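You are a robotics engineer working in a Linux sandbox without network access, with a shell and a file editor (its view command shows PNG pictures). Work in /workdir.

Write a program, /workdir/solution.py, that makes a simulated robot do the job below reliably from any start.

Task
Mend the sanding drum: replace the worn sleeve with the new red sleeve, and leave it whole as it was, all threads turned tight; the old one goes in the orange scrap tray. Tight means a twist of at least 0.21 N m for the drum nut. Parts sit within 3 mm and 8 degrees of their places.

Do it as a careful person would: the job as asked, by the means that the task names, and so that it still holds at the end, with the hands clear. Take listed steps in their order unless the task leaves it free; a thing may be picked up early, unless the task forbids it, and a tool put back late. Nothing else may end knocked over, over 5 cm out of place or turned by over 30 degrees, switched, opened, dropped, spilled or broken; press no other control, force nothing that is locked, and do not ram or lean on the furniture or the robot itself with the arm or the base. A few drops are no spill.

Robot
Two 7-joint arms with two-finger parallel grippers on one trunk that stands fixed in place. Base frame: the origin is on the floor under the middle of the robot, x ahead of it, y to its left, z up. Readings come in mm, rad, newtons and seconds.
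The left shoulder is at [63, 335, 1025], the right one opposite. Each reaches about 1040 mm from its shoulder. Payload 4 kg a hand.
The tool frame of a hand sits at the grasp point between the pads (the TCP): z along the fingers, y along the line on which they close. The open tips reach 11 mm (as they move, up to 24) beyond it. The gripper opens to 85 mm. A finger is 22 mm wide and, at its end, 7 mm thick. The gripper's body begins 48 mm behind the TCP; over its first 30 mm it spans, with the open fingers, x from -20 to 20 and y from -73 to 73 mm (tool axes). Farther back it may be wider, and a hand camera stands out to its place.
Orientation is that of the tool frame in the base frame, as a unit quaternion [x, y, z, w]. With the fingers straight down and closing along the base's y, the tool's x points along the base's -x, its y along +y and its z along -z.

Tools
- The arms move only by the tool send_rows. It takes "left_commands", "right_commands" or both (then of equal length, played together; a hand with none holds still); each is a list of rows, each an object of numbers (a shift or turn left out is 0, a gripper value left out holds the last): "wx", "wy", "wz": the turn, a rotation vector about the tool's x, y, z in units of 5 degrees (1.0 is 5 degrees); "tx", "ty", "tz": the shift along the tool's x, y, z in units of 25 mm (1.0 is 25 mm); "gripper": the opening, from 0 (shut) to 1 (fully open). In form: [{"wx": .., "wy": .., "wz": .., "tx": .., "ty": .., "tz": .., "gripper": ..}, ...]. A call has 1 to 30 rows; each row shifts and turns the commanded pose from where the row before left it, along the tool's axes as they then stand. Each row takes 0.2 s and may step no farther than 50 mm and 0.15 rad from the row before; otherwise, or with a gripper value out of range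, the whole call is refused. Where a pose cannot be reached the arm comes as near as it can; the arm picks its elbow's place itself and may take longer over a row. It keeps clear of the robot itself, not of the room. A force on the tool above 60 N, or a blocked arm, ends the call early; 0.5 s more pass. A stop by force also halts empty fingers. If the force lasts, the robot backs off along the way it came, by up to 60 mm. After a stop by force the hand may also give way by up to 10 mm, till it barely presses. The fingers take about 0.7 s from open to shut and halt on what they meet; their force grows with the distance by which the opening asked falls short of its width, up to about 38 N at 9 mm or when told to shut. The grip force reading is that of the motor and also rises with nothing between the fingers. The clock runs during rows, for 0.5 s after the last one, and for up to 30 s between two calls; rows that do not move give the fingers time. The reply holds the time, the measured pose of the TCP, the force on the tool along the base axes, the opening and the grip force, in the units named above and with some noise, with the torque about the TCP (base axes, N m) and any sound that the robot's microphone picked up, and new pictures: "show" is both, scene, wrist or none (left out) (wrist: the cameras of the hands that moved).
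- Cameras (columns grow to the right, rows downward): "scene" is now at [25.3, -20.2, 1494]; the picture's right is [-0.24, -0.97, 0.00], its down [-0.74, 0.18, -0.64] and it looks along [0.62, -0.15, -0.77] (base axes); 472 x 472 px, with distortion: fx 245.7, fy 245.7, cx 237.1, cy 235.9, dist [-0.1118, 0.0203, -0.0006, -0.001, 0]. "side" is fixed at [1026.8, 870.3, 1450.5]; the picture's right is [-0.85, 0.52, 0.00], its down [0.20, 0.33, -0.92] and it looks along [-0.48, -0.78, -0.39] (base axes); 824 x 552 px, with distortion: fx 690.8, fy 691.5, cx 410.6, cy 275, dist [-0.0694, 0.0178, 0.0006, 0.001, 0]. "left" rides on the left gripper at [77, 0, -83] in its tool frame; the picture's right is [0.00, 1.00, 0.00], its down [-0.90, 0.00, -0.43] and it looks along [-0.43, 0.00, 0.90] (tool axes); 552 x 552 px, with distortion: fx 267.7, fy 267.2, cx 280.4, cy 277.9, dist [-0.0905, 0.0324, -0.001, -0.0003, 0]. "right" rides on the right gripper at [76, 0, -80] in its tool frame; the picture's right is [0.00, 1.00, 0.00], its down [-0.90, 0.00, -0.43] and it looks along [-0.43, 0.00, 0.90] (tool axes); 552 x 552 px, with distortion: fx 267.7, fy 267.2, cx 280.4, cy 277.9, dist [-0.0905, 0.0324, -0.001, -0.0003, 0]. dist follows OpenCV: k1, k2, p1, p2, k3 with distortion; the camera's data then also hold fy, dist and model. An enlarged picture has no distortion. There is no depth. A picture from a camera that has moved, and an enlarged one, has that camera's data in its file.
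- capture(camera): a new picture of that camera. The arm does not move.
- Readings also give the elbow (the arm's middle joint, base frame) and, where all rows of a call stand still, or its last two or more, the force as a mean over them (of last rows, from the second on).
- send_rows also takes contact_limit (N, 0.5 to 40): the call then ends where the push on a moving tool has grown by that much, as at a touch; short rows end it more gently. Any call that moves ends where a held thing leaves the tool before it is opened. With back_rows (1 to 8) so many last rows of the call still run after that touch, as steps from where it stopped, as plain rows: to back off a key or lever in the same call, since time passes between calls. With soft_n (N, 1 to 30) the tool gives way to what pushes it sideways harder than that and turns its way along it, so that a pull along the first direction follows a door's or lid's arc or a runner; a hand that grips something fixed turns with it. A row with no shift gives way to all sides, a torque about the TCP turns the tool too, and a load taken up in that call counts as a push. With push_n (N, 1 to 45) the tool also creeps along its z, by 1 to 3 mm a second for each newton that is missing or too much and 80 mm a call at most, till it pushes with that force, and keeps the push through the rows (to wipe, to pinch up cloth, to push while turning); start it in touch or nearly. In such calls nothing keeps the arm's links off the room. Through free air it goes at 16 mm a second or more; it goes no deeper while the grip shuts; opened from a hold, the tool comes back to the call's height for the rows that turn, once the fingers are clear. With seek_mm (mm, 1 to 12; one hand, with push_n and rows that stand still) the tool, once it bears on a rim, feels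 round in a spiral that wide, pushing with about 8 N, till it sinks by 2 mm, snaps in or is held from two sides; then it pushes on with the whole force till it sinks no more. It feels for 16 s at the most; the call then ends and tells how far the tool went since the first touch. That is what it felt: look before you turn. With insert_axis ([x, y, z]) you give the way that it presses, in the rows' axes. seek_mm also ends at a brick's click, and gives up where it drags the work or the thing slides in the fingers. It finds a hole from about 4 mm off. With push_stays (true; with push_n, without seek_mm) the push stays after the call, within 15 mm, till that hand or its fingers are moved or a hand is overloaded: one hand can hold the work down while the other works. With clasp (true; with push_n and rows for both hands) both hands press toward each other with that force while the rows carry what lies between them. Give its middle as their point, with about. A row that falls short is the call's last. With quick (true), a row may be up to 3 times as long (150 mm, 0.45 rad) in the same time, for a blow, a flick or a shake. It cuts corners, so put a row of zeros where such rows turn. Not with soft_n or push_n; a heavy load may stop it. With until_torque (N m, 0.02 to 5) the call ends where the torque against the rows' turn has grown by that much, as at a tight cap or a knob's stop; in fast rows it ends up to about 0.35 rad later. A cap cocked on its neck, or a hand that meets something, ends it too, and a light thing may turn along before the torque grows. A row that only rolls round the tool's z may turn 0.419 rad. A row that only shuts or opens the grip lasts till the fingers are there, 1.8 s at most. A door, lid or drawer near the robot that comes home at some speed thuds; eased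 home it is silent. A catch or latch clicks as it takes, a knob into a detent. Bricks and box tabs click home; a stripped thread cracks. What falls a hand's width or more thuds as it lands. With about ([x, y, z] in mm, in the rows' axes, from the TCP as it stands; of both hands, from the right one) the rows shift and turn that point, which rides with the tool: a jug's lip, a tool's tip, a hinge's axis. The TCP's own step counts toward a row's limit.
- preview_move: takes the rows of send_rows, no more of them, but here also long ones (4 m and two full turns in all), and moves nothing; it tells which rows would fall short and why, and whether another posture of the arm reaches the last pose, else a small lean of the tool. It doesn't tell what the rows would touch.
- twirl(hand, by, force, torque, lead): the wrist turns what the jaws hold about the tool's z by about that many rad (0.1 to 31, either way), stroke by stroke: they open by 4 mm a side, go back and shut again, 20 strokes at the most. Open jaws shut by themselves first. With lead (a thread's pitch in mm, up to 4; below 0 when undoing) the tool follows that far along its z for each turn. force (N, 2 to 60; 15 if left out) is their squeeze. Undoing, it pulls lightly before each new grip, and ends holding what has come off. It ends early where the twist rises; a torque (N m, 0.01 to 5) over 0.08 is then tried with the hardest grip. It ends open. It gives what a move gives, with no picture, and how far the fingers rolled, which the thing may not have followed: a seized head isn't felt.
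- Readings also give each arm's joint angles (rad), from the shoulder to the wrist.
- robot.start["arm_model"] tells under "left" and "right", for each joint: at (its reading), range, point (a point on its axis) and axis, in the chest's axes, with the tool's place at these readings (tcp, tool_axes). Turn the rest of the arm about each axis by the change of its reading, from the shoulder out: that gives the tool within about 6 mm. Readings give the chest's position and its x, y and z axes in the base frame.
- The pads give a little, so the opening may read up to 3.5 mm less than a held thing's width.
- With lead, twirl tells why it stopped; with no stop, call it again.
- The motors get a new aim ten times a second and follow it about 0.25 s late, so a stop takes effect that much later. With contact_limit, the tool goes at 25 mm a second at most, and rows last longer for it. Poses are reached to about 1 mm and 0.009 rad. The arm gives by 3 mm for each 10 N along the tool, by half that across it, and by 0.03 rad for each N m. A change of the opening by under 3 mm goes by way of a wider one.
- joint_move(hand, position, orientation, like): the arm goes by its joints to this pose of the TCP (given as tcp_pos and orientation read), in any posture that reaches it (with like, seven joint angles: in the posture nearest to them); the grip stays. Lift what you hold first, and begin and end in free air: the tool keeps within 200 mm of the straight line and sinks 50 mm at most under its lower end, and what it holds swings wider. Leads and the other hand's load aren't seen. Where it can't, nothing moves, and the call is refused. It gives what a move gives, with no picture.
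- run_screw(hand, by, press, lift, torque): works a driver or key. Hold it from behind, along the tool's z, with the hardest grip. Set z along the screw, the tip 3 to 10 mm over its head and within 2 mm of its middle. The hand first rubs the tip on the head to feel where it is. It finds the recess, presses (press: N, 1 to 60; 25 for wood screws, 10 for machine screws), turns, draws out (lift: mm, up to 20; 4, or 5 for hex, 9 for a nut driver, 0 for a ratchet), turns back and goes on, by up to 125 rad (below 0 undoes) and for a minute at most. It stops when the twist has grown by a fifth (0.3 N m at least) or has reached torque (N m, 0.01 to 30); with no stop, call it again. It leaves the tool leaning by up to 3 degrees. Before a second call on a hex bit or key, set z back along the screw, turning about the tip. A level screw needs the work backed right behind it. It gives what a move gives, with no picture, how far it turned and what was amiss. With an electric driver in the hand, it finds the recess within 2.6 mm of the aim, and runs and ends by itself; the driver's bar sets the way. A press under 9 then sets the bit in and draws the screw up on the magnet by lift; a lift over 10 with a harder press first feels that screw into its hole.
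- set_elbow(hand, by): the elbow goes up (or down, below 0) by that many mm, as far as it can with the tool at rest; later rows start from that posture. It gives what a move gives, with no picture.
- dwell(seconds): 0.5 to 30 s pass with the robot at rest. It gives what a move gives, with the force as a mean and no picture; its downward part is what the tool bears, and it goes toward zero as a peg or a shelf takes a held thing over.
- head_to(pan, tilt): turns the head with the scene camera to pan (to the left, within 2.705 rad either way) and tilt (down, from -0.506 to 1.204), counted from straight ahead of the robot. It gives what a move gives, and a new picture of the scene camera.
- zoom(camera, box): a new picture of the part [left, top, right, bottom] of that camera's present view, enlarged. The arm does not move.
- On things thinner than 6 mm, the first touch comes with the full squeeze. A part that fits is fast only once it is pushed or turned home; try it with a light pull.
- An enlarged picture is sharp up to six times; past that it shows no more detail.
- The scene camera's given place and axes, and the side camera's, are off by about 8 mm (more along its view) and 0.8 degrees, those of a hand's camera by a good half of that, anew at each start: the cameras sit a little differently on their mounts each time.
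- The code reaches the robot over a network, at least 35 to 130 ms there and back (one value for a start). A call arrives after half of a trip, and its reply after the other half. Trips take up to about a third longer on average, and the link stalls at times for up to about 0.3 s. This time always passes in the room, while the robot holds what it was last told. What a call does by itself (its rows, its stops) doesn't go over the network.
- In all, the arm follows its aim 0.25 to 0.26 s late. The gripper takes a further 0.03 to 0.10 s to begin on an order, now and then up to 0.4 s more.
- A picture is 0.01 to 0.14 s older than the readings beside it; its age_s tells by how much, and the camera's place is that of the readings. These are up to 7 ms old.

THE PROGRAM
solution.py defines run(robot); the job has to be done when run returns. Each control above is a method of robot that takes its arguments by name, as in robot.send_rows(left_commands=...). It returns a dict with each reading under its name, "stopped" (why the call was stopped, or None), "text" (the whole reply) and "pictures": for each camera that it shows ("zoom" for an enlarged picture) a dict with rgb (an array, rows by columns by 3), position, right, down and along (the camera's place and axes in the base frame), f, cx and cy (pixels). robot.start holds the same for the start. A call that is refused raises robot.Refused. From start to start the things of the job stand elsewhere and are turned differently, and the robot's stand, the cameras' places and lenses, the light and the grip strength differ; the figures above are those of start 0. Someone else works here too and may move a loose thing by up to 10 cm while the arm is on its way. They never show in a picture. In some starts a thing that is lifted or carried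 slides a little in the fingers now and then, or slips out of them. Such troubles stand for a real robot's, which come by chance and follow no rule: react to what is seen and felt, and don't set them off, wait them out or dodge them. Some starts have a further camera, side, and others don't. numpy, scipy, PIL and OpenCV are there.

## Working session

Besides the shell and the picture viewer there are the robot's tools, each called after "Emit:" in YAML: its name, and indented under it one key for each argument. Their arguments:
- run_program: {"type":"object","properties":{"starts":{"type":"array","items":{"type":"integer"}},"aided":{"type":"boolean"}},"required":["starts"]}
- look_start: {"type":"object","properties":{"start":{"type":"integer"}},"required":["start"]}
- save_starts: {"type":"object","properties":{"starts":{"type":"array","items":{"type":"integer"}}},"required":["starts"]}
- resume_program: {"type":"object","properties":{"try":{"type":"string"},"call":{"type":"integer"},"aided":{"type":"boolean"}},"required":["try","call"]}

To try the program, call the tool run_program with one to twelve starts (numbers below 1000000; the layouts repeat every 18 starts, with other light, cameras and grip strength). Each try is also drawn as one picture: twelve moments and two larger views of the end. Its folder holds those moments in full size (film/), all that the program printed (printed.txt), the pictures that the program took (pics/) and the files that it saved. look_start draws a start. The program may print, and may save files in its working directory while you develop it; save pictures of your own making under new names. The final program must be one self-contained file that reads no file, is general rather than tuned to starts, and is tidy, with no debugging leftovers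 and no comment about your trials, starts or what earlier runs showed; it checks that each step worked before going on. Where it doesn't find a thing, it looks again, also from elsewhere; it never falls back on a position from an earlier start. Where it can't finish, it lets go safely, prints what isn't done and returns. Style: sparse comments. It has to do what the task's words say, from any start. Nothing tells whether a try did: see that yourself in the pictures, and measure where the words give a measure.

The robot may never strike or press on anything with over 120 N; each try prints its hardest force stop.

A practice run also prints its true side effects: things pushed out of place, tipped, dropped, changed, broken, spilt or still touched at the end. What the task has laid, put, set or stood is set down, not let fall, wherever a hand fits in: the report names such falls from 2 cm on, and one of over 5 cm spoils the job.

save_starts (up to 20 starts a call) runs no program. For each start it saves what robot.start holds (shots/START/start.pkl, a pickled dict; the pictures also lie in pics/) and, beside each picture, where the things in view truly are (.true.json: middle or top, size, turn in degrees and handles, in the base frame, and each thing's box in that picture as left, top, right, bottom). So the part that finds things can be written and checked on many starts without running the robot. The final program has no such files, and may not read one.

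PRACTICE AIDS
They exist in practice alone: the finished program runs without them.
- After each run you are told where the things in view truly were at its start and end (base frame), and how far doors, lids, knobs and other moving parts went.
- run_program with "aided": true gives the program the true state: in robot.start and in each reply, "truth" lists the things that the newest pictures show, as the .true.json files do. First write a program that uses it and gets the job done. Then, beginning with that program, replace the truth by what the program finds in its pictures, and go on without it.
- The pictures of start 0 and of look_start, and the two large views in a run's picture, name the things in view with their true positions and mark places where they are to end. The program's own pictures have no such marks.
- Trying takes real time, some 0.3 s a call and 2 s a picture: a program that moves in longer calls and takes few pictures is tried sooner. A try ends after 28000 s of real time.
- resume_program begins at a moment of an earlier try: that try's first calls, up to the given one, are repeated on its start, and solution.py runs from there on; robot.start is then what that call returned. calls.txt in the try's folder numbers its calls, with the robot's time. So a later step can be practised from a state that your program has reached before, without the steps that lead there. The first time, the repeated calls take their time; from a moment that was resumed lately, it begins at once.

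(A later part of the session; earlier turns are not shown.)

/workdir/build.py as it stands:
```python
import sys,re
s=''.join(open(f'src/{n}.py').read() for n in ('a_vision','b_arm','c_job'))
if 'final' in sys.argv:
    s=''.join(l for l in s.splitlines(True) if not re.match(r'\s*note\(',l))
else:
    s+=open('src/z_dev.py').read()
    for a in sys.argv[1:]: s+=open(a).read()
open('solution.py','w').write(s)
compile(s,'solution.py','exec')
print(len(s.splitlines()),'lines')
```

Emit:
run_program:
  starts: [247,248,249,250,251,252,253,254,255,256,257,258]

```text
start 247: the program ran to its end; ended at 627 s after 319 calls; force stops 0; side effects: none; picture: runs/031_start247/film.png
truly, at the start (base frame, mm): new red sleeve middle [379.0, 140.0, 823.0], turned 63.0 degrees; blue parting ring middle [405.0, -20.0, 879.0], turned 90.0 degrees; yellow sleeve middle [405.0, -20.0, 896.0], turned 90.0 degrees; pressure plate middle [405.0, -20.0, 913.0], turned 90.0 degrees; drum nut middle [405.0, -20.0, 924.0], turned 90.0 degrees; worn sleeve middle [405.0, -20.0, 862.0], turned 90.0 degrees; scrap top [405.0, -155.0, 814.0], turned 90.0 degrees; drum arbor middle [405.0, -20.0, 870.0], turned 90.0 degrees; orange scrap tray middle [405.0, -155.0, 824.0], turned 90.0 degrees; drum repair board middle [375.0, -20.0, 819.0], turned 90.0 degrees; hilt button middle [601.0, -65.0, 839.0], slid to -0.0 (shut 0.0, open 2.0); prop hilt middle [603.0, -116.0, 818.0], turned 93.0 degrees; paste wax tin lid middle [710.0, -90.0, 830.0], turned 90.0 degrees
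truly, at the end (base frame, mm): new red sleeve middle [406.0, -19.0, 862.0], turned 70.0 degrees; blue parting ring middle [405.0, -20.0, 879.0], turned 85.0 degrees; yellow sleeve middle [406.0, -20.0, 896.0], turned 84.0 degrees; pressure plate middle [405.0, -20.0, 912.0], turned 84.0 degrees; drum nut middle [405.0, -20.0, 923.0], turned 172.0 degrees; worn sleeve middle [406.0, -154.0, 827.0], turned 35.0 degrees; scrap top [404.0, -155.0, 814.0], turned 90.0 degrees; drum arbor middle [405.0, -20.0, 870.0], turned 89.0 degrees; drum repair board middle [375.0, -20.0, 819.0], turned 90.0 degrees; orange scrap tray middle [404.0, -155.0, 824.0], turned 90.0 degrees; hilt button middle [601.0, -65.0, 839.0], slid to -0.0 (shut 0.0, open 2.0); prop hilt middle [603.0, -116.0, 818.0], turned 93.0 degrees; paste wax tin lid middle [710.0, -90.0, 830.0], turned 90.0 degrees; paste wax tin middle [710.0, -90.0, 816.0], turned 90.0 degrees; wooden mallet middle [790.0, 110.0, 829.0], turned 176.0 degrees
truly, parts that move: hilt button slides from 0 (shut) to 2 (open) mm: -0 at the start, -0 to -0 on the way, -0 at the end; screw case lid turns from 0 (shut) to 115 (open) degrees: -0 at the start, -0 to -0 on the way, -0 at the end
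The drum is mended.

start 248: the program ran to its end; ended at 644 s after 314 calls; force stops 0; side effects: none; picture: runs/031_start248/film.png
truly, at the start (base frame, mm): new red sleeve middle [397.0, 116.0, 823.0], turned 94.0 degrees; blue parting ring middle [455.0, 30.0, 879.0], turned 90.0 degrees; yellow sleeve middle [455.0, 30.0, 896.0], turned 90.0 degrees; pressure plate middle [455.0, 30.0, 913.0], turned 90.0 degrees; drum nut middle [455.0, 30.0, 924.0], turned 90.0 degrees; worn sleeve middle [455.0, 30.0, 862.0], turned 90.0 degrees; scrap top [455.0, -105.0, 814.0], turned 90.0 degrees; drum arbor middle [455.0, 30.0, 870.0], turned 90.0 degrees; orange scrap tray middle [455.0, -105.0, 824.0], turned 90.0 degrees; drum repair board middle [425.0, 30.0, 819.0], turned 90.0 degrees; hilt button middle [651.0, -15.0, 839.0], slid to -0.0 (shut 0.0, open 2.0); prop hilt middle [653.0, -66.0, 818.0], turned 93.0 degrees; paste wax tin lid middle [760.0, -40.0, 830.0], turned 90.0 degrees; paste wax tin middle [760.0, -40.0, 816.0], turned 90.0 degrees
truly, at the end (base frame, mm): new red sleeve middle [454.0, 31.0, 862.0], turned 125.0 degrees; blue parting ring middle [454.0, 30.0, 879.0], turned 79.0 degrees; yellow sleeve middle [454.0, 30.0, 896.0], turned 78.0 degrees; pressure plate middle [455.0, 31.0, 912.0], turned 84.0 degrees; drum nut middle [454.0, 30.0, 923.0], turned 139.0 degrees; worn sleeve middle [453.0, -105.0, 827.0], turned 110.0 degrees; scrap top [453.0, -105.0, 814.0], turned 90.0 degrees; drum arbor middle [454.0, 30.0, 870.0], turned 89.0 degrees; drum repair board middle [424.0, 30.0, 819.0], turned 90.0 degrees; orange scrap tray middle [453.0, -105.0, 824.0], turned 90.0 degrees; hilt button middle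 [651.0, -15.0, 839.0], slid to -0.0 (shut 0.0, open 2.0); prop hilt middle [653.0, -66.0, 818.0], turned 93.0 degrees; paste wax tin lid middle [760.0, -40.0, 830.0], turned 90.0 degrees; paste wax tin middle [760.0, -40.0, 816.0], turned 90.0 degrees; wooden mallet middle [840.0, 160.0, 829.0], turned 176.0 degrees
truly, parts that move: hilt button slides from 0 (shut) to 2 (open) mm: -0 at the start, -0 to -0 on the way, -0 at the end
The drum is mended.

start 249: the program ran to its end; ended at 638 s after 317 calls; force stops 0; side effects: none; picture: runs/031_start249/film.png
truly, at the start (base frame, mm): new red sleeve middle [409.0, -101.0, 823.0], turned -59.0 degrees; blue parting ring middle [513.0, -81.0, 879.0], turned 135.0 degrees; yellow sleeve middle [513.0, -81.0, 896.0], turned 135.0 degrees; pressure plate middle [513.0, -81.0, 913.0], turned 135.0 degrees; drum nut middle [513.0, -81.0, 924.0], turned 135.0 degrees; worn sleeve middle [513.0, -81.0, 862.0], turned 135.0 degrees; scrap top [608.0, -177.0, 814.0], turned 135.0 degrees; drum arbor middle [513.0, -81.0, 870.0], turned 135.0 degrees; drum repair board middle [491.0, -103.0, 819.0], turned 135.0 degrees; orange scrap tray middle [608.0, -177.0, 824.0], turned 135.0 degrees; wooden mallet middle [693.0, 283.0, 829.0], turned -139.0 degrees; hilt button middle [683.0, 25.0, 839.0], slid to -0.0 (shut 0.0, open 2.0); prop hilt middle [721.0, -9.0, 818.0], turned 138.0 degrees; paste wax tin lid middle [778.0, 85.0, 830.0], turned 135.0 degrees
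truly, at the end (base frame, mm): new red sleeve middle [513.0, -82.0, 862.0], turned -62.0 degrees; blue parting ring middle [512.0, -82.0, 879.0], turned 136.0 degrees; yellow sleeve middle [513.0, -82.0, 896.0], turned 135.0 degrees; pressure plate middle [513.0, -83.0, 912.0], turned 134.0 degrees; drum nut middle [512.0, -82.0, 923.0], turned 6.0 degrees; worn sleeve middle [608.0, -178.0, 827.0], turned 123.0 degrees; scrap top [607.0, -178.0, 814.0], turned 135.0 degrees; drum arbor middle [512.0, -82.0, 870.0], turned 138.0 degrees; drum repair board middle [491.0, -103.0, 819.0], turned 134.0 degrees; orange scrap tray middle [607.0, -178.0, 824.0], turned 135.0 degrees; hilt button middle [683.0, 25.0, 839.0], slid to -0.0 (shut 0.0, open 2.0); prop hilt middle [721.0, -9.0, 818.0], turned 138.0 degrees; paste wax tin lid middle [778.0, 85.0, 830.0], turned 135.0 degrees; wooden mallet middle [693.0, 283.0, 829.0], turned -139.0 degrees; paste wax tin middle [778.0, 85.0, 816.0], turned 135.0 degrees
truly, parts that move: hilt button slides from 0 (shut) to 2 (open) mm: -0 at the start, -0 to -0 on the way, -0 at the end
The drum is mended.

start 250: the program ran to its end; ended at 686 s after 351 calls; force stops 0; side effects: none; picture: runs/031_start250/film.png
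truly, at the start (base frame, mm): new red sleeve middle [447.0, -13.0, 823.0], turned -38.0 degrees; blue parting ring middle [513.0, -81.0, 879.0], turned 135.0 degrees; yellow sleeve middle [513.0, -81.0, 896.0], turned 135.0 degrees; pressure plate middle [513.0, -81.0, 913.0], turned 135.0 degrees; drum nut middle [513.0, -81.0, 924.0], turned 135.0 degrees; worn sleeve middle [513.0, -81.0, 862.0], turned 135.0 degrees; scrap top [608.0, -177.0, 814.0], turned 135.0 degrees; drum arbor middle [513.0, -81.0, 870.0], turned 135.0 degrees; drum repair board middle [491.0, -103.0, 819.0], turned 135.0 degrees; wooden mallet middle [693.0, 283.0, 829.0], turned -139.0 degrees; hilt button middle [683.0, 25.0, 839.0], slid to -0.0 (shut 0.0, open 2.0); orange scrap tray middle [608.0, -177.0, 824.0], turned 135.0 degrees; prop hilt middle [721.0, -9.0, 818.0], turned 138.0 degrees; paste wax tin lid middle [778.0, 85.0, 830.0], turned 135.0 degrees
truly, at the end (base frame, mm): new red sleeve middle [512.0, -80.0, 862.0], turned -29.0 degrees; blue parting ring middle [512.0, -81.0, 879.0], turned 103.0 degrees; yellow sleeve middle [511.0, -81.0, 896.0], turned 162.0 degrees; pressure plate middle [512.0, -80.0, 912.0], turned 132.0 degrees; drum nut middle [512.0, -81.0, 923.0], turned 90.0 degrees; worn sleeve middle [608.0, -175.0, 827.0], turned 156.0 degrees; scrap top [607.0, -176.0, 814.0], turned 135.0 degrees; drum arbor middle [512.0, -81.0, 870.0], turned 133.0 degrees; drum repair board middle [490.0, -102.0, 819.0], turned 135.0 degrees; orange scrap tray middle [607.0, -176.0, 824.0], turned 135.0 degrees; hilt button middle [683.0, 25.0, 839.0], slid to -0.0 (shut 0.0, open 2.0); prop hilt middle [721.0, -9.0, 818.0], turned 138.0 degrees; paste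 wax tin lid middle [778.0, 85.0, 830.0], turned 135.0 degrees; wooden mallet middle [693.0, 283.0, 829.0], turned -139.0 degrees; paste wax tin middle [778.0, 85.0, 816.0], turned 135.0 degrees
truly, parts that move: hilt button slides from 0 (shut) to 2 (open) mm: -0 at the start, -0 to -0 on the way, -0 at the end
Trying again: the drum nut left the fingers.
Trying again: a move ended early: stopped in row 1 (right hand): the held thing left the tool; the commanded pose is now the measured one.
Trying again: the place for the drum nut is not free.
The drum is mended.

start 251: the program ran to its end; ended at 694 s after 346 calls; force stops 0; side effects: none; picture: runs/031_start251/film.png
truly, at the start (base frame, mm): new red sleeve middle [515.0, 93.0, 823.0], turned -8.0 degrees; blue parting ring middle [583.0, -11.0, 879.0], turned 135.0 degrees; yellow sleeve middle [583.0, -11.0, 896.0], turned 135.0 degrees; pressure plate middle [583.0, -11.0, 913.0], turned 135.0 degrees; drum nut middle [583.0, -11.0, 924.0], turned 135.0 degrees; worn sleeve middle [583.0, -11.0, 862.0], turned 135.0 degrees; scrap top [679.0, -106.0, 814.0], turned 135.0 degrees; drum arbor middle [583.0, -11.0, 870.0], turned 135.0 degrees; drum repair board middle [562.0, -32.0, 819.0], turned 135.0 degrees; orange scrap tray middle [679.0, -106.0, 824.0], turned 135.0 degrees
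truly, at the end (base frame, mm): new red sleeve middle [583.0, -10.0, 862.0], turned -2.0 degrees; blue parting ring middle [584.0, -10.0, 879.0], turned 160.0 degrees; yellow sleeve middle [583.0, -9.0, 896.0], turned 144.0 degrees; pressure plate middle [583.0, -9.0, 912.0], turned 113.0 degrees; drum nut middle [583.0, -10.0, 923.0], turned -160.0 degrees; worn sleeve middle [679.0, -108.0, 827.0], turned 110.0 degrees; scrap top [678.0, -107.0, 814.0], turned 134.0 degrees; drum arbor middle [583.0, -10.0, 870.0], turned 132.0 degrees; drum repair board middle [562.0, -31.0, 819.0], turned 134.0 degrees; orange scrap tray middle [678.0, -107.0, 824.0], turned 134.0 degrees; hilt button middle [754.0, 96.0, 839.0], slid to -0.0 (shut 0.0, open 2.0); prop hilt middle [792.0, 62.0, 818.0], turned 138.0 degrees; paste wax tin lid middle [849.0, 156.0, 830.0], turned 135.0 degrees; wooden mallet middle [764.0, 354.0, 829.0], turned -139.0 degrees; paste wax tin middle [849.0, 156.0, 816.0], turned 135.0 degrees
truly, parts that move: hilt button slides from 0 (shut) to 2 (open) mm: -0 at the start, -0 to -0 on the way, -0 at the end
Trying again: the parting ring is not where it was.
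The drum is mended.

start 252: the program ran to its end; ended at 635 s after 326 calls; force stops 0; side effects: none; picture: runs/031_start252/film.png
truly, at the start (base frame, mm): new red sleeve middle [426.0, 37.0, 823.0], turned -143.0 degrees; blue parting ring middle [583.0, -11.0, 879.0], turned 135.0 degrees; yellow sleeve middle [583.0, -11.0, 896.0], turned 135.0 degrees; pressure plate middle [583.0, -11.0, 913.0], turned 135.0 degrees; drum nut middle [583.0, -11.0, 924.0], turned 135.0 degrees; worn sleeve middle [583.0, -11.0, 862.0], turned 135.0 degrees; scrap top [679.0, -106.0, 814.0], turned 135.0 degrees; drum arbor middle [583.0, -11.0, 870.0], turned 135.0 degrees; drum repair board middle [562.0, -32.0, 819.0], turned 135.0 degrees; orange scrap tray middle [679.0, -106.0, 824.0], turned 135.0 degrees; wooden mallet middle [764.0, 354.0, 829.0], turned -139.0 degrees
truly, at the end (base frame, mm): new red sleeve middle [584.0, -11.0, 862.0], turned -132.0 degrees; blue parting ring middle [584.0, -11.0, 879.0], turned 149.0 degrees; yellow sleeve middle [583.0, -11.0, 896.0], turned 148.0 degrees; pressure plate middle [583.0, -11.0, 912.0], turned 147.0 degrees; drum nut middle [584.0, -11.0, 923.0], turned 1.0 degrees; worn sleeve middle [682.0, -107.0, 827.0], turned 107.0 degrees; scrap top [679.0, -107.0, 814.0], turned 135.0 degrees; drum arbor middle [584.0, -11.0, 870.0], turned 134.0 degrees; drum repair board middle [562.0, -32.0, 819.0], turned 135.0 degrees; orange scrap tray middle [679.0, -107.0, 824.0], turned 135.0 degrees; hilt button middle [754.0, 96.0, 839.0], slid to -0.0 (shut 0.0, open 2.0); prop hilt middle [792.0, 62.0, 818.0], turned 138.0 degrees; paste wax tin lid middle [849.0, 156.0, 830.0], turned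 135.0 degrees; wooden mallet middle [764.0, 354.0, 829.0], turned -139.0 degrees; paste wax tin middle [849.0, 156.0, 816.0], turned 135.0 degrees
truly, parts that move: hilt button slides from 0 (shut) to 2 (open) mm: -0 at the start, -0 to -0 on the way, -0 at the end
The drum is mended.

start 253: the program ran to its end; ended at 708 s after 347 calls; force stops 0; side effects: none; picture: runs/031_start253/film.png
truly, at the start (base frame, mm): new red sleeve middle [530.0, -97.0, 823.0], turned 168.0 degrees; blue parting ring middle [619.0, -46.0, 879.0], turned 135.0 degrees; yellow sleeve middle [619.0, -46.0, 896.0], turned 135.0 degrees; pressure plate middle [619.0, -46.0, 913.0], turned 135.0 degrees; drum nut middle [619.0, -46.0, 924.0], turned 135.0 degrees; worn sleeve middle [619.0, -46.0, 862.0], turned 135.0 degrees; scrap top [714.0, -141.0, 814.0], turned 135.0 degrees; drum arbor middle [619.0, -46.0, 870.0], turned 135.0 degrees; drum repair board middle [598.0, -67.0, 819.0], turned 135.0 degrees
truly, at the end (base frame, mm): new red sleeve middle [618.0, -47.0, 862.0], turned 158.0 degrees; blue parting ring middle [618.0, -46.0, 879.0], turned 109.0 degrees; yellow sleeve middle [619.0, -47.0, 896.0], turned 130.0 degrees; pressure plate middle [619.0, -46.0, 912.0], turned 129.0 degrees; drum nut middle [618.0, -47.0, 923.0], turned 1.0 degrees; worn sleeve middle [715.0, -144.0, 827.0], turned 125.0 degrees; scrap top [714.0, -142.0, 814.0], turned 135.0 degrees; drum arbor middle [618.0, -47.0, 870.0], turned 134.0 degrees; drum repair board middle [597.0, -67.0, 819.0], turned 135.0 degrees; orange scrap tray middle [714.0, -142.0, 824.0], turned 135.0 degrees; hilt button middle [789.0, 60.0, 839.0], slid to -0.0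 (shut 0.0, open 2.0); prop hilt middle [827.0, 26.0, 818.0], turned 138.0 degrees; paste wax tin lid middle [884.0, 120.0, 830.0], turned 135.0 degrees; paste wax tin middle [884.0, 120.0, 816.0], turned 135.0 degrees; wooden mallet middle [799.0, 318.0, 829.0], turned -139.0 degrees
truly, parts that move: hilt button slides from 0 (shut) to 2 (open) mm: -0 at the start, -0 to -0 on the way, -0 at the end
Trying again: the red sleeve is not where it was.
The drum is mended.

start 254: the program ran to its end; ended at 821 s after 433 calls; force stops 0; side effects: none; picture: runs/031_start254/film.png
truly, at the start (base frame, mm): new red sleeve middle [448.0, 172.0, 823.0], turned 109.0 degrees; blue parting ring middle [513.0, 60.0, 879.0], turned 135.0 degrees; yellow sleeve middle [513.0, 60.0, 896.0], turned 135.0 degrees; pressure plate middle [513.0, 60.0, 913.0], turned 135.0 degrees; drum nut middle [513.0, 60.0, 924.0], turned 135.0 degrees; worn sleeve middle [513.0, 60.0, 862.0], turned 135.0 degrees; scrap top [608.0, -35.0, 814.0], turned 135.0 degrees; drum arbor middle [513.0, 60.0, 870.0], turned 135.0 degrees; orange scrap tray middle [608.0, -35.0, 824.0], turned 135.0 degrees; drum repair board middle [491.0, 39.0, 819.0], turned 135.0 degrees
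truly, at the end (base frame, mm): new red sleeve middle [511.0, 59.0, 862.0], turned 105.0 degrees; blue parting ring middle [512.0, 59.0, 879.0], turned 125.0 degrees; yellow sleeve middle [512.0, 59.0, 896.0], turned 130.0 degrees; pressure plate middle [511.0, 60.0, 912.0], turned 128.0 degrees; drum nut middle [512.0, 59.0, 923.0], turned -14.0 degrees; worn sleeve middle [605.0, -35.0, 827.0], turned 154.0 degrees; scrap top [607.0, -36.0, 814.0], turned 135.0 degrees; drum arbor middle [512.0, 59.0, 870.0], turned 136.0 degrees; drum repair board middle [490.0, 38.0, 819.0], turned 135.0 degrees; orange scrap tray middle [607.0, -36.0, 824.0], turned 135.0 degrees; hilt button middle [683.0, 167.0, 839.0], slid to -0.0 (shut 0.0, open 2.0); prop hilt middle [721.0, 132.0, 818.0], turned 138.0 degrees; paste wax tin lid middle [778.0, 226.0, 830.0], turned 135.0 degrees; wooden mallet middle [693.0, 424.0, 829.0], turned -139.0 degrees; paste wax tin middle [778.0, 226.0, 816.0], turned 135.0 degrees
truly, parts that move: hilt button slides from 0 (shut) to 2 (open) mm: -0 at the start, -0 to -0 on the way, -0 at the end
Trying again: the drum nut left the fingers.
Trying again: the yellow sleeve left the fingers.
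The drum is mended.

start 255: the program ran to its end; ended at 760 s after 388 calls; force stops 0; side effects: none; picture: runs/031_start255/film.png
truly, at the start (base frame, mm): new red sleeve middle [449.0, -128.0, 823.0], turned 159.0 degrees; blue parting ring middle [548.0, -117.0, 879.0], turned 135.0 degrees; yellow sleeve middle [548.0, -117.0, 896.0], turned 135.0 degrees; pressure plate middle [548.0, -117.0, 913.0], turned 135.0 degrees; drum nut middle [548.0, -117.0, 924.0], turned 135.0 degrees; worn sleeve middle [548.0, -117.0, 862.0], turned 135.0 degrees; scrap top [643.0, -212.0, 814.0], turned 135.0 degrees; drum arbor middle [548.0, -117.0, 870.0], turned 135.0 degrees; orange scrap tray middle [643.0, -212.0, 824.0], turned 135.0 degrees; wooden mallet middle [728.0, 247.0, 829.0], turned -139.0 degrees; drum repair board middle [527.0, -138.0, 819.0], turned 135.0 degrees; hilt button middle [718.0, -10.0, 839.0], slid to -0.0 (shut 0.0, open 2.0)
truly, at the end (base frame, mm): new red sleeve middle [548.0, -116.0, 862.0], turned -178.0 degrees; blue parting ring middle [547.0, -117.0, 879.0], turned 132.0 degrees; yellow sleeve middle [548.0, -116.0, 896.0], turned 132.0 degrees; pressure plate middle [548.0, -117.0, 912.0], turned 172.0 degrees; drum nut middle [547.0, -117.0, 923.0], turned 43.0 degrees; worn sleeve middle [646.0, -209.0, 827.0], turned 125.0 degrees; scrap top [643.0, -212.0, 814.0], turned 135.0 degrees; drum arbor middle [547.0, -117.0, 870.0], turned 135.0 degrees; drum repair board middle [526.0, -138.0, 819.0], turned 135.0 degrees; orange scrap tray middle [643.0, -212.0, 824.0], turned 135.0 degrees; hilt button middle [718.0, -10.0, 839.0], slid to -0.0 (shut 0.0, open 2.0); prop hilt middle [756.0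, -44.0, 818.0], turned 138.0 degrees; paste wax tin lid middle [813.0, 49.0, 830.0], turned 135.0 degrees; wooden mallet middle [728.0, 247.0, 829.0], turned -139.0 degrees; paste wax tin middle [813.0, 49.0, 816.0], turned 135.0 degrees
truly, parts that move: hilt button slides from 0 (shut) to 2 (open) mm: -0 at the start, -0 to -0 on the way, -0 at the end
Trying again: the red sleeve is not where it was.
Trying again: the pressure plate left the fingers.
Trying again: the fingers met something beside the pressure plate.
The drum is mended.

start 256: the program ran to its end; ended at 807 s after 401 calls; force stops 0; side effects: none; picture: runs/031_start256/film.png
truly, at the start (base frame, mm): new red sleeve middle [554.0, 69.0, 823.0], turned 164.0 degrees; blue parting ring middle [654.0, -11.0, 879.0], turned 135.0 degrees; yellow sleeve middle [654.0, -11.0, 896.0], turned 135.0 degrees; pressure plate middle [654.0, -11.0, 913.0], turned 135.0 degrees; drum nut middle [654.0, -11.0, 924.0], turned 135.0 degrees; worn sleeve middle [654.0, -11.0, 862.0], turned 135.0 degrees; scrap top [750.0, -106.0, 814.0], turned 135.0 degrees
truly, at the end (base frame, mm): new red sleeve middle [653.0, -10.0, 862.0], turned 174.0 degrees; blue parting ring middle [654.0, -11.0, 879.0], turned 136.0 degrees; yellow sleeve middle [654.0, -11.0, 896.0], turned 135.0 degrees; pressure plate middle [654.0, -11.0, 912.0], turned -77.0 degrees; drum nut middle [654.0, -10.0, 923.0], turned -130.0 degrees; worn sleeve middle [746.0, -107.0, 827.0], turned 141.0 degrees; scrap top [749.0, -107.0, 814.0], turned 135.0 degrees; drum arbor middle [654.0, -10.0, 870.0], turned 136.0 degrees; drum repair board middle [633.0, -32.0, 819.0], turned 135.0 degrees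; orange scrap tray middle [749.0, -107.0, 824.0], turned 135.0 degrees; hilt button middle [824.0, 96.0, 839.0], slid to -0.0 (shut 0.0, open 2.0); prop hilt middle [862.0, 62.0, 818.0], turned 138.0 degrees; paste wax tin lid middle [919.0, 156.0, 830.0], turned 135.0 degrees; wooden mallet middle [834.0, 354.0, 829.0], turned -139.0 degrees; paste wax tin middle [919.0, 156.0, 816.0], turned 135.0 degrees
truly, parts that move: hilt button slides from 0 (shut) to 2 (open) mm: -0 at the start, -0 to -0 on the way, -0 at the end
Trying again: the drum nut left the fingers.
Trying again: the drum nut left the fingers.
The drum is mended.

start 257: the program ran to its end; ended at 638 s after 332 calls; force stops 0; side effects: none; picture: runs/031_start257/film.png
truly, at the start (base frame, mm): new red sleeve middle [370.0, 19.0, 823.0], turned -119.0 degrees; blue parting ring middle [513.0, -81.0, 879.0], turned 135.0 degrees; yellow sleeve middle [513.0, -81.0, 896.0], turned 135.0 degrees; pressure plate middle [513.0, -81.0, 913.0], turned 135.0 degrees; drum nut middle [513.0, -81.0, 924.0], turned 135.0 degrees; worn sleeve middle [513.0, -81.0, 862.0], turned 135.0 degrees; scrap top [608.0, -177.0, 814.0], turned 135.0 degrees; drum arbor middle [513.0, -81.0, 870.0], turned 135.0 degrees; wooden mallet middle [693.0, 283.0, 829.0], turned -139.0 degrees; hilt button middle [683.0, 25.0, 839.0], slid to -0.0 (shut 0.0, open 2.0); drum repair board middle [491.0, -103.0, 819.0], turned 135.0 degrees; prop hilt middle [721.0, -9.0, 818.0], turned 138.0 degrees; paste wax tin lid middle [778.0, 85.0, 830.0], turned 135.0 degrees; orange scrap tray middle [608.0, -177.0, 824.0], turned 135.0 degrees
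truly, at the end (base frame, mm): new red sleeve middle [511.0, -81.0, 862.0], turned -122.0 degrees; blue parting ring middle [512.0, -81.0, 879.0], turned 134.0 degrees; yellow sleeve middle [512.0, -80.0, 896.0], turned 132.0 degrees; pressure plate middle [512.0, -81.0, 912.0], turned 130.0 degrees; drum nut middle [511.0, -81.0, 923.0], turned 28.0 degrees; worn sleeve middle [608.0, -176.0, 827.0], turned 122.0 degrees; scrap top [607.0, -177.0, 814.0], turned 135.0 degrees; drum arbor middle [511.0, -81.0, 870.0], turned 135.0 degrees; drum repair board middle [490.0, -102.0, 819.0], turned 135.0 degrees; orange scrap tray middle [607.0, -177.0, 824.0], turned 135.0 degrees; hilt button middle [683.0, 25.0, 839.0], slid to -0.0 (shut 0.0, open 2.0); prop hilt middle [721.0, -9.0, 818.0], turned 138.0 degrees; paste wax tin lid middle [778.0, 85.0, 830.0], turned 135.0 degrees; wooden mallet middle [693.0, 283.0, 829.0], turned -139.0 degrees; paste wax tin middle [778.0, 85.0, 816.0], turned 135.0 degrees
truly, parts that move: hilt button slides from 0 (shut) to 2 (open) mm: -0 at the start, -0 to -0 on the way, -0 at the end
The drum is mended.

start 258: the program ran to its end; ended at 629 s after 317 calls; force stops 0; side effects: none; picture: runs/031_start258/film.png
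truly, at the start (base frame, mm): new red sleeve middle [441.0, -25.0, 823.0], turned -13.0 degrees; blue parting ring middle [548.0, -46.0, 879.0], turned 135.0 degrees; yellow sleeve middle [548.0, -46.0, 896.0], turned 135.0 degrees; pressure plate middle [548.0, -46.0, 913.0], turned 135.0 degrees; drum nut middle [548.0, -46.0, 924.0], turned 135.0 degrees; worn sleeve middle [548.0, -46.0, 862.0], turned 135.0 degrees; scrap top [643.0, -141.0, 814.0], turned 135.0 degrees; drum arbor middle [548.0, -46.0, 870.0], turned 135.0 degrees; drum repair board middle [527.0, -67.0, 819.0], turned 135.0 degrees; hilt button middle [718.0, 60.0, 839.0], slid to -0.0 (shut 0.0, open 2.0); wooden mallet middle [728.0, 318.0, 829.0], turned -139.0 degrees; orange scrap tray middle [643.0, -141.0, 824.0], turned 135.0 degrees; prop hilt middle [756.0, 26.0, 818.0], turned 138.0 degrees; paste wax tin lid middle [813.0, 120.0, 830.0], turned 135.0 degrees
truly, at the end (base frame, mm): new red sleeve middle [549.0, -46.0, 862.0], turned -3.0 degrees; blue parting ring middle [547.0, -47.0, 879.0], turned 133.0 degrees; yellow sleeve middle [548.0, -46.0, 896.0], turned 132.0 degrees; pressure plate middle [549.0, -46.0, 912.0], turned 131.0 degrees; drum nut middle [548.0, -46.0, 923.0], turned -7.0 degrees; worn sleeve middle [644.0, -143.0, 827.0], turned 109.0 degrees; scrap top [643.0, -141.0, 814.0], turned 135.0 degrees; drum arbor middle [548.0, -46.0, 870.0], turned 133.0 degrees; drum repair board middle [526.0, -67.0, 819.0], turned 135.0 degrees; orange scrap tray middle [643.0, -141.0, 824.0], turned 135.0 degrees; hilt button middle [718.0, 60.0, 839.0], slid to -0.0 (shut 0.0, open 2.0); prop hilt middle [756.0, 26.0, 818.0], turned 138.0 degrees; wooden mallet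 middle [728.0, 318.0, 829.0], turned -139.0 degrees; paste wax tin lid middle [813.0, 120.0, 830.0], turned 135.0 degrees; paste wax tin middle [813.0, 120.0, 816.0], turned 135.0 degrees
truly, parts that move: hilt button slides from 0 (shut) to 2 (open) mm: -0 at the start, -0 to -0 on the way, -0 at the end
The drum is mended.
```

```bash
cd /workdir && ls runs/031_start250 && head -c 1500 runs/031_start250/calls.txt; echo; for s in 247 250 256; do echo == $s; tail -22 runs/031_start$s/calls.txt | cut -c1-220; done
```

```text
calls.txt
film
film.png
pics
printed.txt
solution.py
1 3.9 s send_rows
2 9.3 s joint_move
3 10.7 s send_rows
4 10.8 s capture
5 17.8 s zoom
6 21.2 s send_rows
7 22.0 s send_rows
8 23.0 s send_rows
9 23.1 s zoom
10 25.3 s send_rows
11 25.5 s zoom
12 27.7 s send_rows
13 27.8 s zoom
14 31.6 s send_rows
15 32.6 s send_rows
16 32.7 s zoom
17 35.1 s send_rows
18 35.2 s zoom
19 37.4 s send_rows
20 37.5 s zoom
21 41.6 s send_rows
22 42.6 s send_rows
23 42.7 s zoom
24 45.1 s send_rows
25 45.2 s zoom
26 47.5 s send_rows
27 47.6 s zoom
28 50.4 s send_rows
29 54.2 s send_rows
30 55.3 s send_rows
31 56.9 s send_rows
32 59.4 s send_rows
33 59.5 s capture
34 62.0 s send_rows
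35 62.1 s capture
36 62.9 s zoom
37 64.5 s send_rows
38 64.6 s capture
39 66.5 s send_rows
40 66.7 s zoom
41 67.7 s send_rows
42 68.9 s send_rows
43 69.9 s send_rows
44 71.3 s send_rows
45 72.5 s send_rows
46 78.4 s send_rows
47 80.2 s send_rows
48 85.5 s send_rows
49 86.5 s send_rows
50 91.7 s send_rows
51 92.7 s send_rows
52 97.9 s send_rows
53 99.1 s send_rows
54 104.3 s send_rows
55 105.3 s send_rows
56 110.5 s send_rows
57 111.3 s send_rows
58 112.8 s send_rows
59 118.0 s send_rows
60 119.1 s send_rows
61 124.4 s send_rows
62 125.6 s send_rows
63 130.8 s send_rows
64 131.8 s send_rows
65 137.0 s send_rows
66 138.2 s send_rows
67 143.4 s send_rows
68 144.4 s send_rows
69 149.7 s send_rows
70 150.5 s send_rows
71 151.7 s send_rows
72 157.0 s send_rows
73 157.8 s send_rows
74 160.0 s dwell
75 160.8 s send_rows
76 162.2 s send_rows
77 163.4 s send_rows
78 165.2 s send_ro
== 247
298 572.1 s send_rows
299 573.0 s send_rows
300 574.7 s send_rows
301 575.5 s send_rows
302 592.8 s twirl
303 593.8 s send_rows
304 595.0 s send_rows
305 607.7 s twirl
306 608.6 s send_rows
307 610.5 s send_rows
308 611.5 s send_rows
309 613.3 s send_rows
310 614.1 s send_rows
311 615.0 s send_rows
312 616.0 s send_rows
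313 620.8 s send_rows
314 620.8 s capture
315 622.7 s zoom
316 624.8 s send_rows
317 624.9 s zoom
318 625.2 s zoom
319 626.7 s send_rows
== 250
330 628.4 s send_rows
331 629.9 s send_rows
332 647.1 s twirl
333 648.2 s send_rows
334 649.6 s send_rows
335 650.4 s send_rows
336 663.6 s twirl
337 664.6 s send_rows
338 666.5 s send_rows
339 667.3 s send_rows
340 668.5 s send_rows
341 670.5 s send_rows
342 672.0 s send_rows
343 673.8 s send_rows
344 674.8 s send_rows
345 679.6 s send_rows
346 679.7 s capture
347 681.8 s zoom
348 684.1 s send_rows
349 684.2 s zoom
350 684.5 s zoom
351 686.0 s send_rows
== 256
380 756.7 s send_rows
381 757.7 s send_rows
382 759.1 s send_rows
383 759.9 s send_rows
384 768.7 s twirl
385 769.7 s send_rows
386 771.3 s send_rows
387 785.7 s twirl
388 786.5 s send_rows
389 788.4 s send_rows
390 789.5 s send_rows
391 791.9 s send_rows
392 793.4 s send_rows
393 795.1 s send_rows
394 796.1 s send_rows
395 801.3 s send_rows
396 801.4 s capture
397 803.5 s zoom
398 805.6 s send_rows
399 805.7 s zoom
400 806.0 s zoom
401 807.4 s send_rows
```

View /workdir/runs/031_start250/film.png

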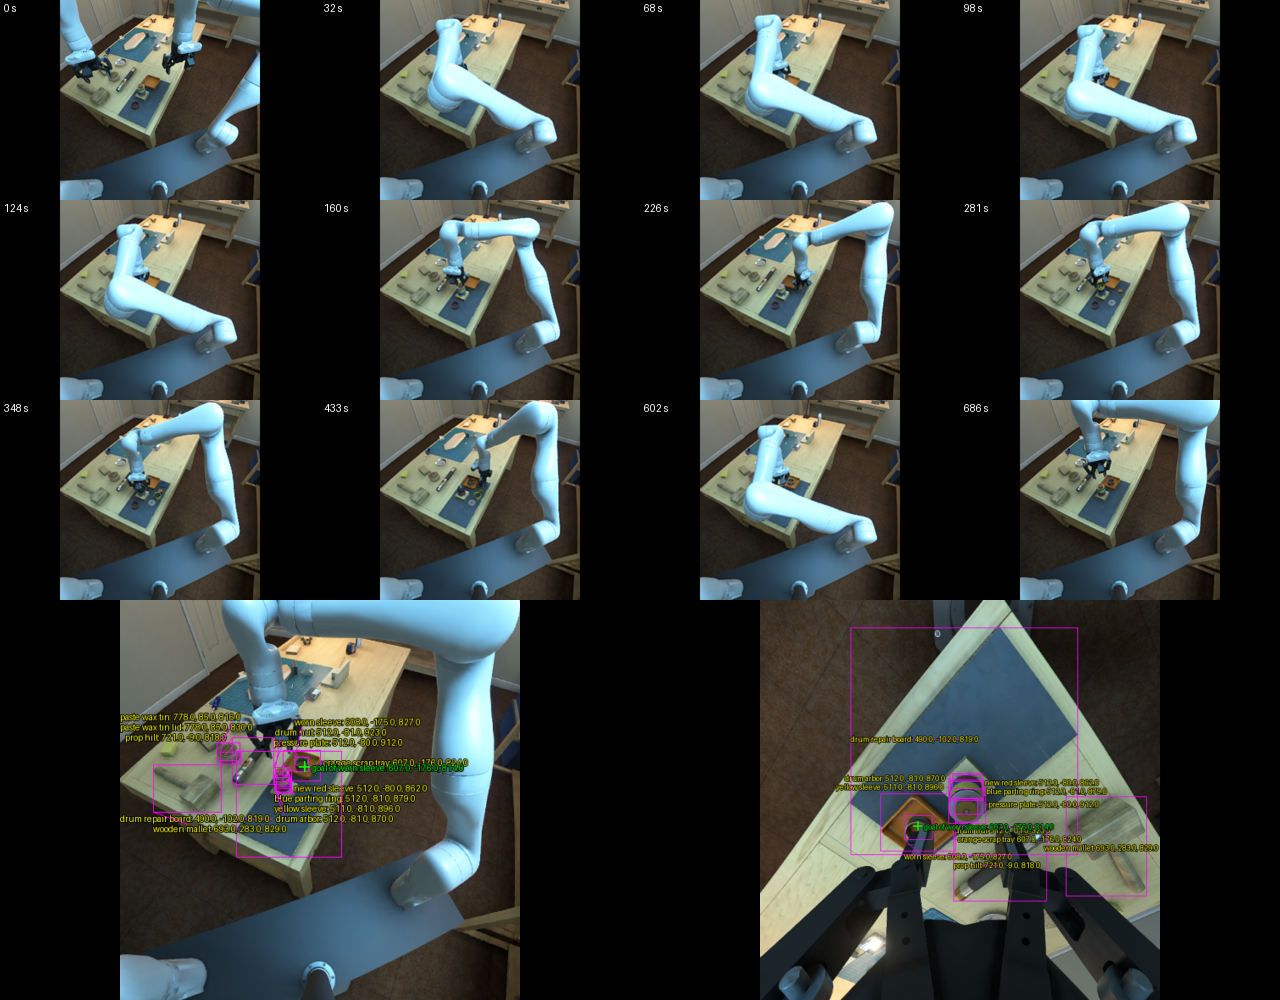

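```bash
cd /workdir && cat runs/031_start250/printed.txt; ls runs/031_start250/pics | head -80 | tr '\n' ' '; sed -n 74,135p runs/031_start250/calls.txt | tr '\n' ';'; cat mont.py
```

```text
Trying again: the drum nut left the fingers.
Trying again: a move ended early: stopped in row 1 (right hand): the held thing left the tool; the commanded pose is now the measured one.
Trying again: the place for the drum nut is not free.
The drum is mended.
000_left.json 000_left.png 000_right.json 000_right.png 000_scene.json 000_scene.png 000_side.json 000_side.png 005_right.json 005_right.png 006_zoom.json 006_zoom.png 012_zoom.json 012_zoom.png 014_zoom.json 014_zoom.png 016_zoom.json 016_zoom.png 020_zoom.json 020_zoom.png 022_zoom.json 022_zoom.png 025_zoom.json 025_zoom.png 029_zoom.json 029_zoom.png 031_zoom.json 031_zoom.png 033_zoom.json 033_zoom.png 041_right.json 041_right.png 044_right.json 044_right.png 045_zoom.json 045_zoom.png 047_right.json 047_right.png 049_zoom.json 049_zoom.png 101_right.json 101_right.png 105_zoom.json 105_zoom.png 107_right.json 107_right.png 109_zoom.json 109_zoom.png 133_right.json 133_right.png 135_right.json 135_right.png 143_zoom.json 143_zoom.png 146_right.json 146_right.png 149_zoom.json 149_zoom.png 167_zoom.json 167_zoom.png 170_right.json 170_right.png 172_zoom.json 172_zoom.png 189_zoom.json 189_zoom.png 192_right.json 192_right.png 194_zoom.json 194_zoom.png 212_zoom.json 212_zoom.png 215_zoom.json 215_zoom.png 226_right.json 226_right.png 234_zoom.json 234_zoom.png 237_zoom.json 237_zoom.png 74 160.0 s dwell;75 160.8 s send_rows;76 162.2 s send_rows;77 163.4 s send_rows;78 165.2 s send_rows;79 165.3 s capture;80 168.9 s send_rows;81 170.7 s send_rows;82 170.8 s zoom;83 172.4 s send_rows;84 172.5 s capture;85 174.6 s send_rows;86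 174.8 s zoom;87 179.2 s send_rows;88 180.5 s send_rows;89 181.7 s send_rows;90 183.1 s send_rows;91 183.9 s send_rows;92 185.1 s send_rows;93 186.4 s send_rows;94 187.3 s send_rows;95 189.5 s dwell;96 190.3 s send_rows;97 191.7 s send_rows;98 193.8 s dwell;99 194.7 s send_rows;100 201.3 s send_rows;101 203.4 s send_rows;102 208.2 s send_rows;103 210.2 s send_rows;104 212.3 s send_rows;105 213.9 s send_rows;106 214.0 s capture;107 217.5 s send_rows;108 217.7 s capture;109 220.7 s send_rows;110 225.6 s send_rows;111 227.6 s send_rows;112 230.8 s send_rows;113 231.9 s send_rows;114 233.1 s send_rows;115 233.2 s zoom;116 234.9 s send_rows;117 236.7 s send_rows;118 236.8 s capture;119 238.5 s send_rows;120 238.6 s zoom;121 240.0 s send_rows;122 242.3 s send_rows;123 243.3 s send_rows;124 244.5 s send_rows;125 245.3 s send_rows;126 247.0 s send_rows;127 248.8 s send_rows;128 250.9 s dwell;129 251.9 s send_rows;130 253.8 s send_rows;131 258.6 s send_rows;132 260.9 s send_rows;133 263.3 s send_rows;134 264.3 s send_rows;135 265.6 s send_rows;import sys,cv2,numpy as np
def mont(ims,cols,out,size=None):
    if size: ims=[cv2.resize(i,size,interpolation=cv2.INTER_AREA if i.shape[1]>size[0] else cv2.INTER_CUBIC) for i in ims]
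    h=max(i.shape[0] for i in ims);w=max(i.shape[1] for i in ims)
    rows=(len(ims)+cols-1)//cols
    M=np.zeros((rows*h,cols*w,3),np.uint8)
    for k,i in enumerate(ims):
        M[k//cols*h:k//cols*h+i.shape[0],k%cols*w:k%cols*w+i.shape[1]]=i
    cv2.imwrite(out,M)
if __name__=='__main__':
    out=sys.argv[1];cols=int(sys.argv[2]);sz=int(sys.argv[3])
    ims=[]
    for f in sys.argv[4:]:
        i=cv2.imread(f)
        if sz: i=cv2.resize(i,(sz,int(sz*i.shape[0]/i.shape[1])),interpolation=cv2.INTER_AREA if i.shape[1]>sz else cv2.INTER_CUBIC)
        cv2.putText(i,'/'.join(f.split('/')[-3::2])[-30:],(3,12),0,0.45,(0,255,255),1)
        ims.append(i)
    mont(ims,cols,out)
```

```bash
cd /workdir/runs/031_start250/pics && python /workdir/mont.py /workdir/t.png 3 480 101_right.png 105_zoom.png 107_right.png 133_right.png 135_right.png 143_zoom.png
```

```text
(no output)
```

View /workdir/t.png

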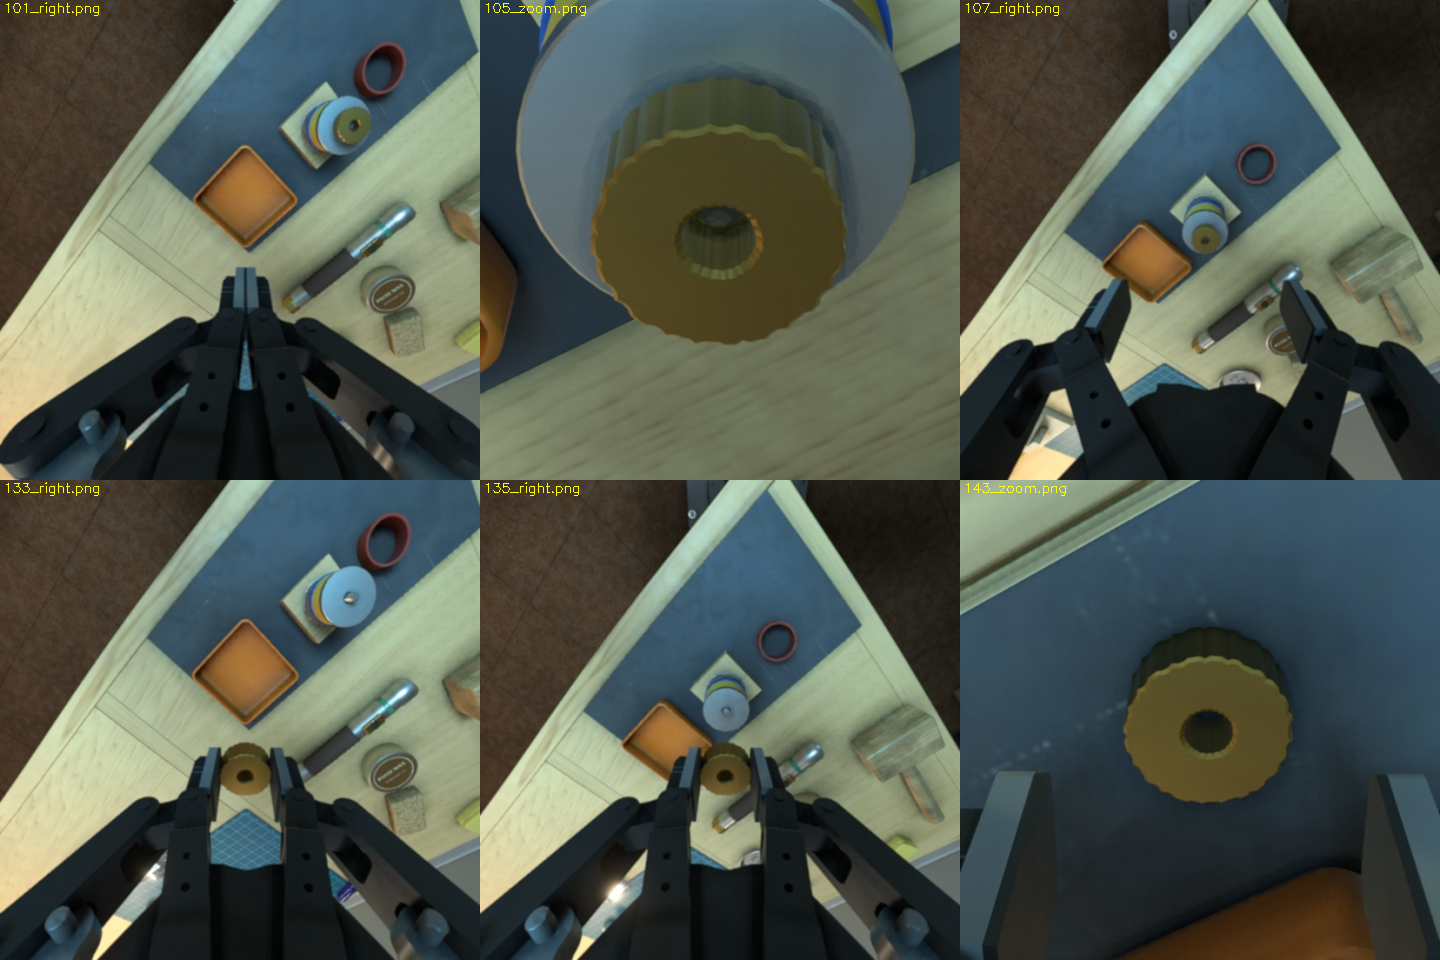

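```bash
cd /workdir && cat > solution.py <<'E'
def run(robot):
    print(robot.start["text"][:1800])
    robot.capture(camera="right")
E
```

```text
(no output)
```

Emit:
resume_program:
  try: "031_start250"
  call: 103

```text
start 250: the program ran to its end; ended at 203 s after 1 calls; force stops 0; side effects: sd coarse is still touched; picture: runs/032_start250/film.png
truly, at the start (base frame, mm): new red sleeve middle [447.0, -13.0, 823.0], turned -38.0 degrees; blue parting ring middle [513.0, -81.0, 879.0], turned 135.0 degrees; yellow sleeve middle [513.0, -81.0, 896.0], turned 135.0 degrees; pressure plate middle [513.0, -81.0, 913.0], turned 135.0 degrees; drum nut middle [513.0, -81.0, 924.0], turned 135.0 degrees; worn sleeve middle [513.0, -81.0, 862.0], turned 135.0 degrees; scrap top [608.0, -177.0, 814.0], turned 135.0 degrees; drum arbor middle [513.0, -81.0, 870.0], turned 135.0 degrees; drum repair board middle [491.0, -103.0, 819.0], turned 135.0 degrees; wooden mallet middle [693.0, 283.0, 829.0], turned -139.0 degrees; hilt button middle [683.0, 25.0, 839.0], slid to -0.0 (shut 0.0, open 2.0); orange scrap tray middle [608.0, -177.0, 824.0], turned 135.0 degrees; prop hilt middle [721.0, -9.0, 818.0], turned 138.0 degrees; paste wax tin lid middle [778.0, 85.0, 830.0], turned 135.0 degrees
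truly, at the end (base frame, mm): new red sleeve middle [446.0, -13.0, 823.0], turned -38.0 degrees; blue parting ring middle [512.0, -82.0, 879.0], turned 138.0 degrees; yellow sleeve middle [512.0, -82.0, 896.0], turned 138.0 degrees; pressure plate middle [512.0, -81.0, 913.0], turned 139.0 degrees; drum nut middle [512.0, -82.0, 931.0], turned -95.0 degrees; worn sleeve middle [512.0, -82.0, 862.0], turned 138.0 degrees; scrap top [608.0, -177.0, 814.0], turned 135.0 degrees; drum arbor middle [512.0, -82.0, 870.0], turned 138.0 degrees; drum repair board middle [491.0, -103.0, 819.0], turned 135.0 degrees; hilt button middle [683.0, 25.0, 839.0], slid to -0.0 (shut 0.0, open 2.0); orange scrap tray middle [608.0, -177.0, 824.0], turned 135.0 degrees; prop hilt middle [721.0, -9.0, 818.0], turned 138.0 degrees; wooden mallet middle [693.0, 283.0, 829.0], turned -139.0 degrees; paste wax tin lid middle [778.0, 85.0, 830.0], turned 135.0 degrees; paste wax tin middle [778.0, 85.0, 816.0], turned 135.0 degrees
truly, parts that move: hilt button slides from 0 (shut) to 2 (open) mm: -0 at the start, -0 to -0 on the way, -0 at the end
time_s: 202.6
left_tcp_pos: [485.7, 489.3, 1125.7]
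left_orientation: [-0.431, 0.902, 0.0, 0.001]
left_ft_force: [0.5, -0.5, -0.4]
left_moment: [-0.02, 0.01, -0.01]
left_width: 85.2
left_grip_force: 0.0
left_joint angles: [-0.405, 0.342, -0.068, 1.187, 0.024, 1.613, 2.59]
left_elbow: [189.2, 389.2, 1423.5]
right_tcp_pos: [446.9, 18.9, 859.7]
right_orientation: [0.708, -0.706, 0.001, 0.0]
right_ft_force: [-0.4, 0.6, 0.1]
right_moment: [-0.04, 0.0, -0.02]
right_width: 0.0
right_grip_force: 30.6
right_joint angles: [0.145, 1.436, -1.805, 1.482, 1.456, 1.817, 3.058]
right_elbow: [472.9, -286.5, 1087.1]
right joints allow a turn about the tool's z of: [6.283, 0.0]
chest position: [-0.1, 0.1, 1024.7]
chest axes: [[1.0, 0.0, 0.0], [0.0, 1.0, 0.0], [0.0, 0.0, 1.0]]
head pan, tilt: [-0.351, 0.977]
stopped in row 2 (right hand): the force on the tool changed by as much as was asked; the commanded pose now lies on the row's line, as far along as the tool got
```

```bash
cd /workdir && cp keep/final_031.py solution.py; ls runs | tail -3; d=runs/$(ls runs | tail -1); ls $d/pics | tail; cat $d/printed.txt | cut -c1-400
```

```text
031_start257
031_start258
032_start250
131_right.json
131_right.png
time_s: 202.6
left_tcp_pos: [485.7, 489.3, 1125.7]
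left_orientation: [-0.431, 0.902, 0.0, 0.001]
left_ft_force: [0.5, -0.5, -0.4]
left_moment: [-0.02, 0.01, -0.01]
left_width: 85.2
left_grip_force: 0.0
left_joint angles: [-0.405, 0.342, -0.068, 1.187, 0.024, 1.613, 2.59]
left_elbow: [189.2, 389.2, 1423.5]
right_tcp_pos: [446.9, 18.9, 859.7]
right_orientation: [0.708, -0.706, 0.001, 0.0]
right_ft_force: [-0.4, 0.6, 0.1]
right_moment: [-0.04, 0.0, -0.02]
right_width: 0.0
right_grip_force: 30.6
right_joint angles: [0.145, 1.436, -1.805, 1.482, 1.456, 1.817, 3.058]
right_elbow: [472.9, -286.5, 1087.1]
right joints allow a turn about the tool's z of: [6.283, 0.0]
chest position: [-0.1, 0.1, 1024.7]
chest axes: [[1.0, 0.0, 0.0], [0.0, 1.0, 0.0], [0.0, 0.0, 1.0]]
head pan, tilt: [-0.351, 0.977]
stopped in row 2 (right hand): the force on the tool changed by as much as was asked; the commanded pose now lies on the row's line, as far along as the tool got
```

```bash
cd /workdir && python build.py
```

```text
1494 lines
```

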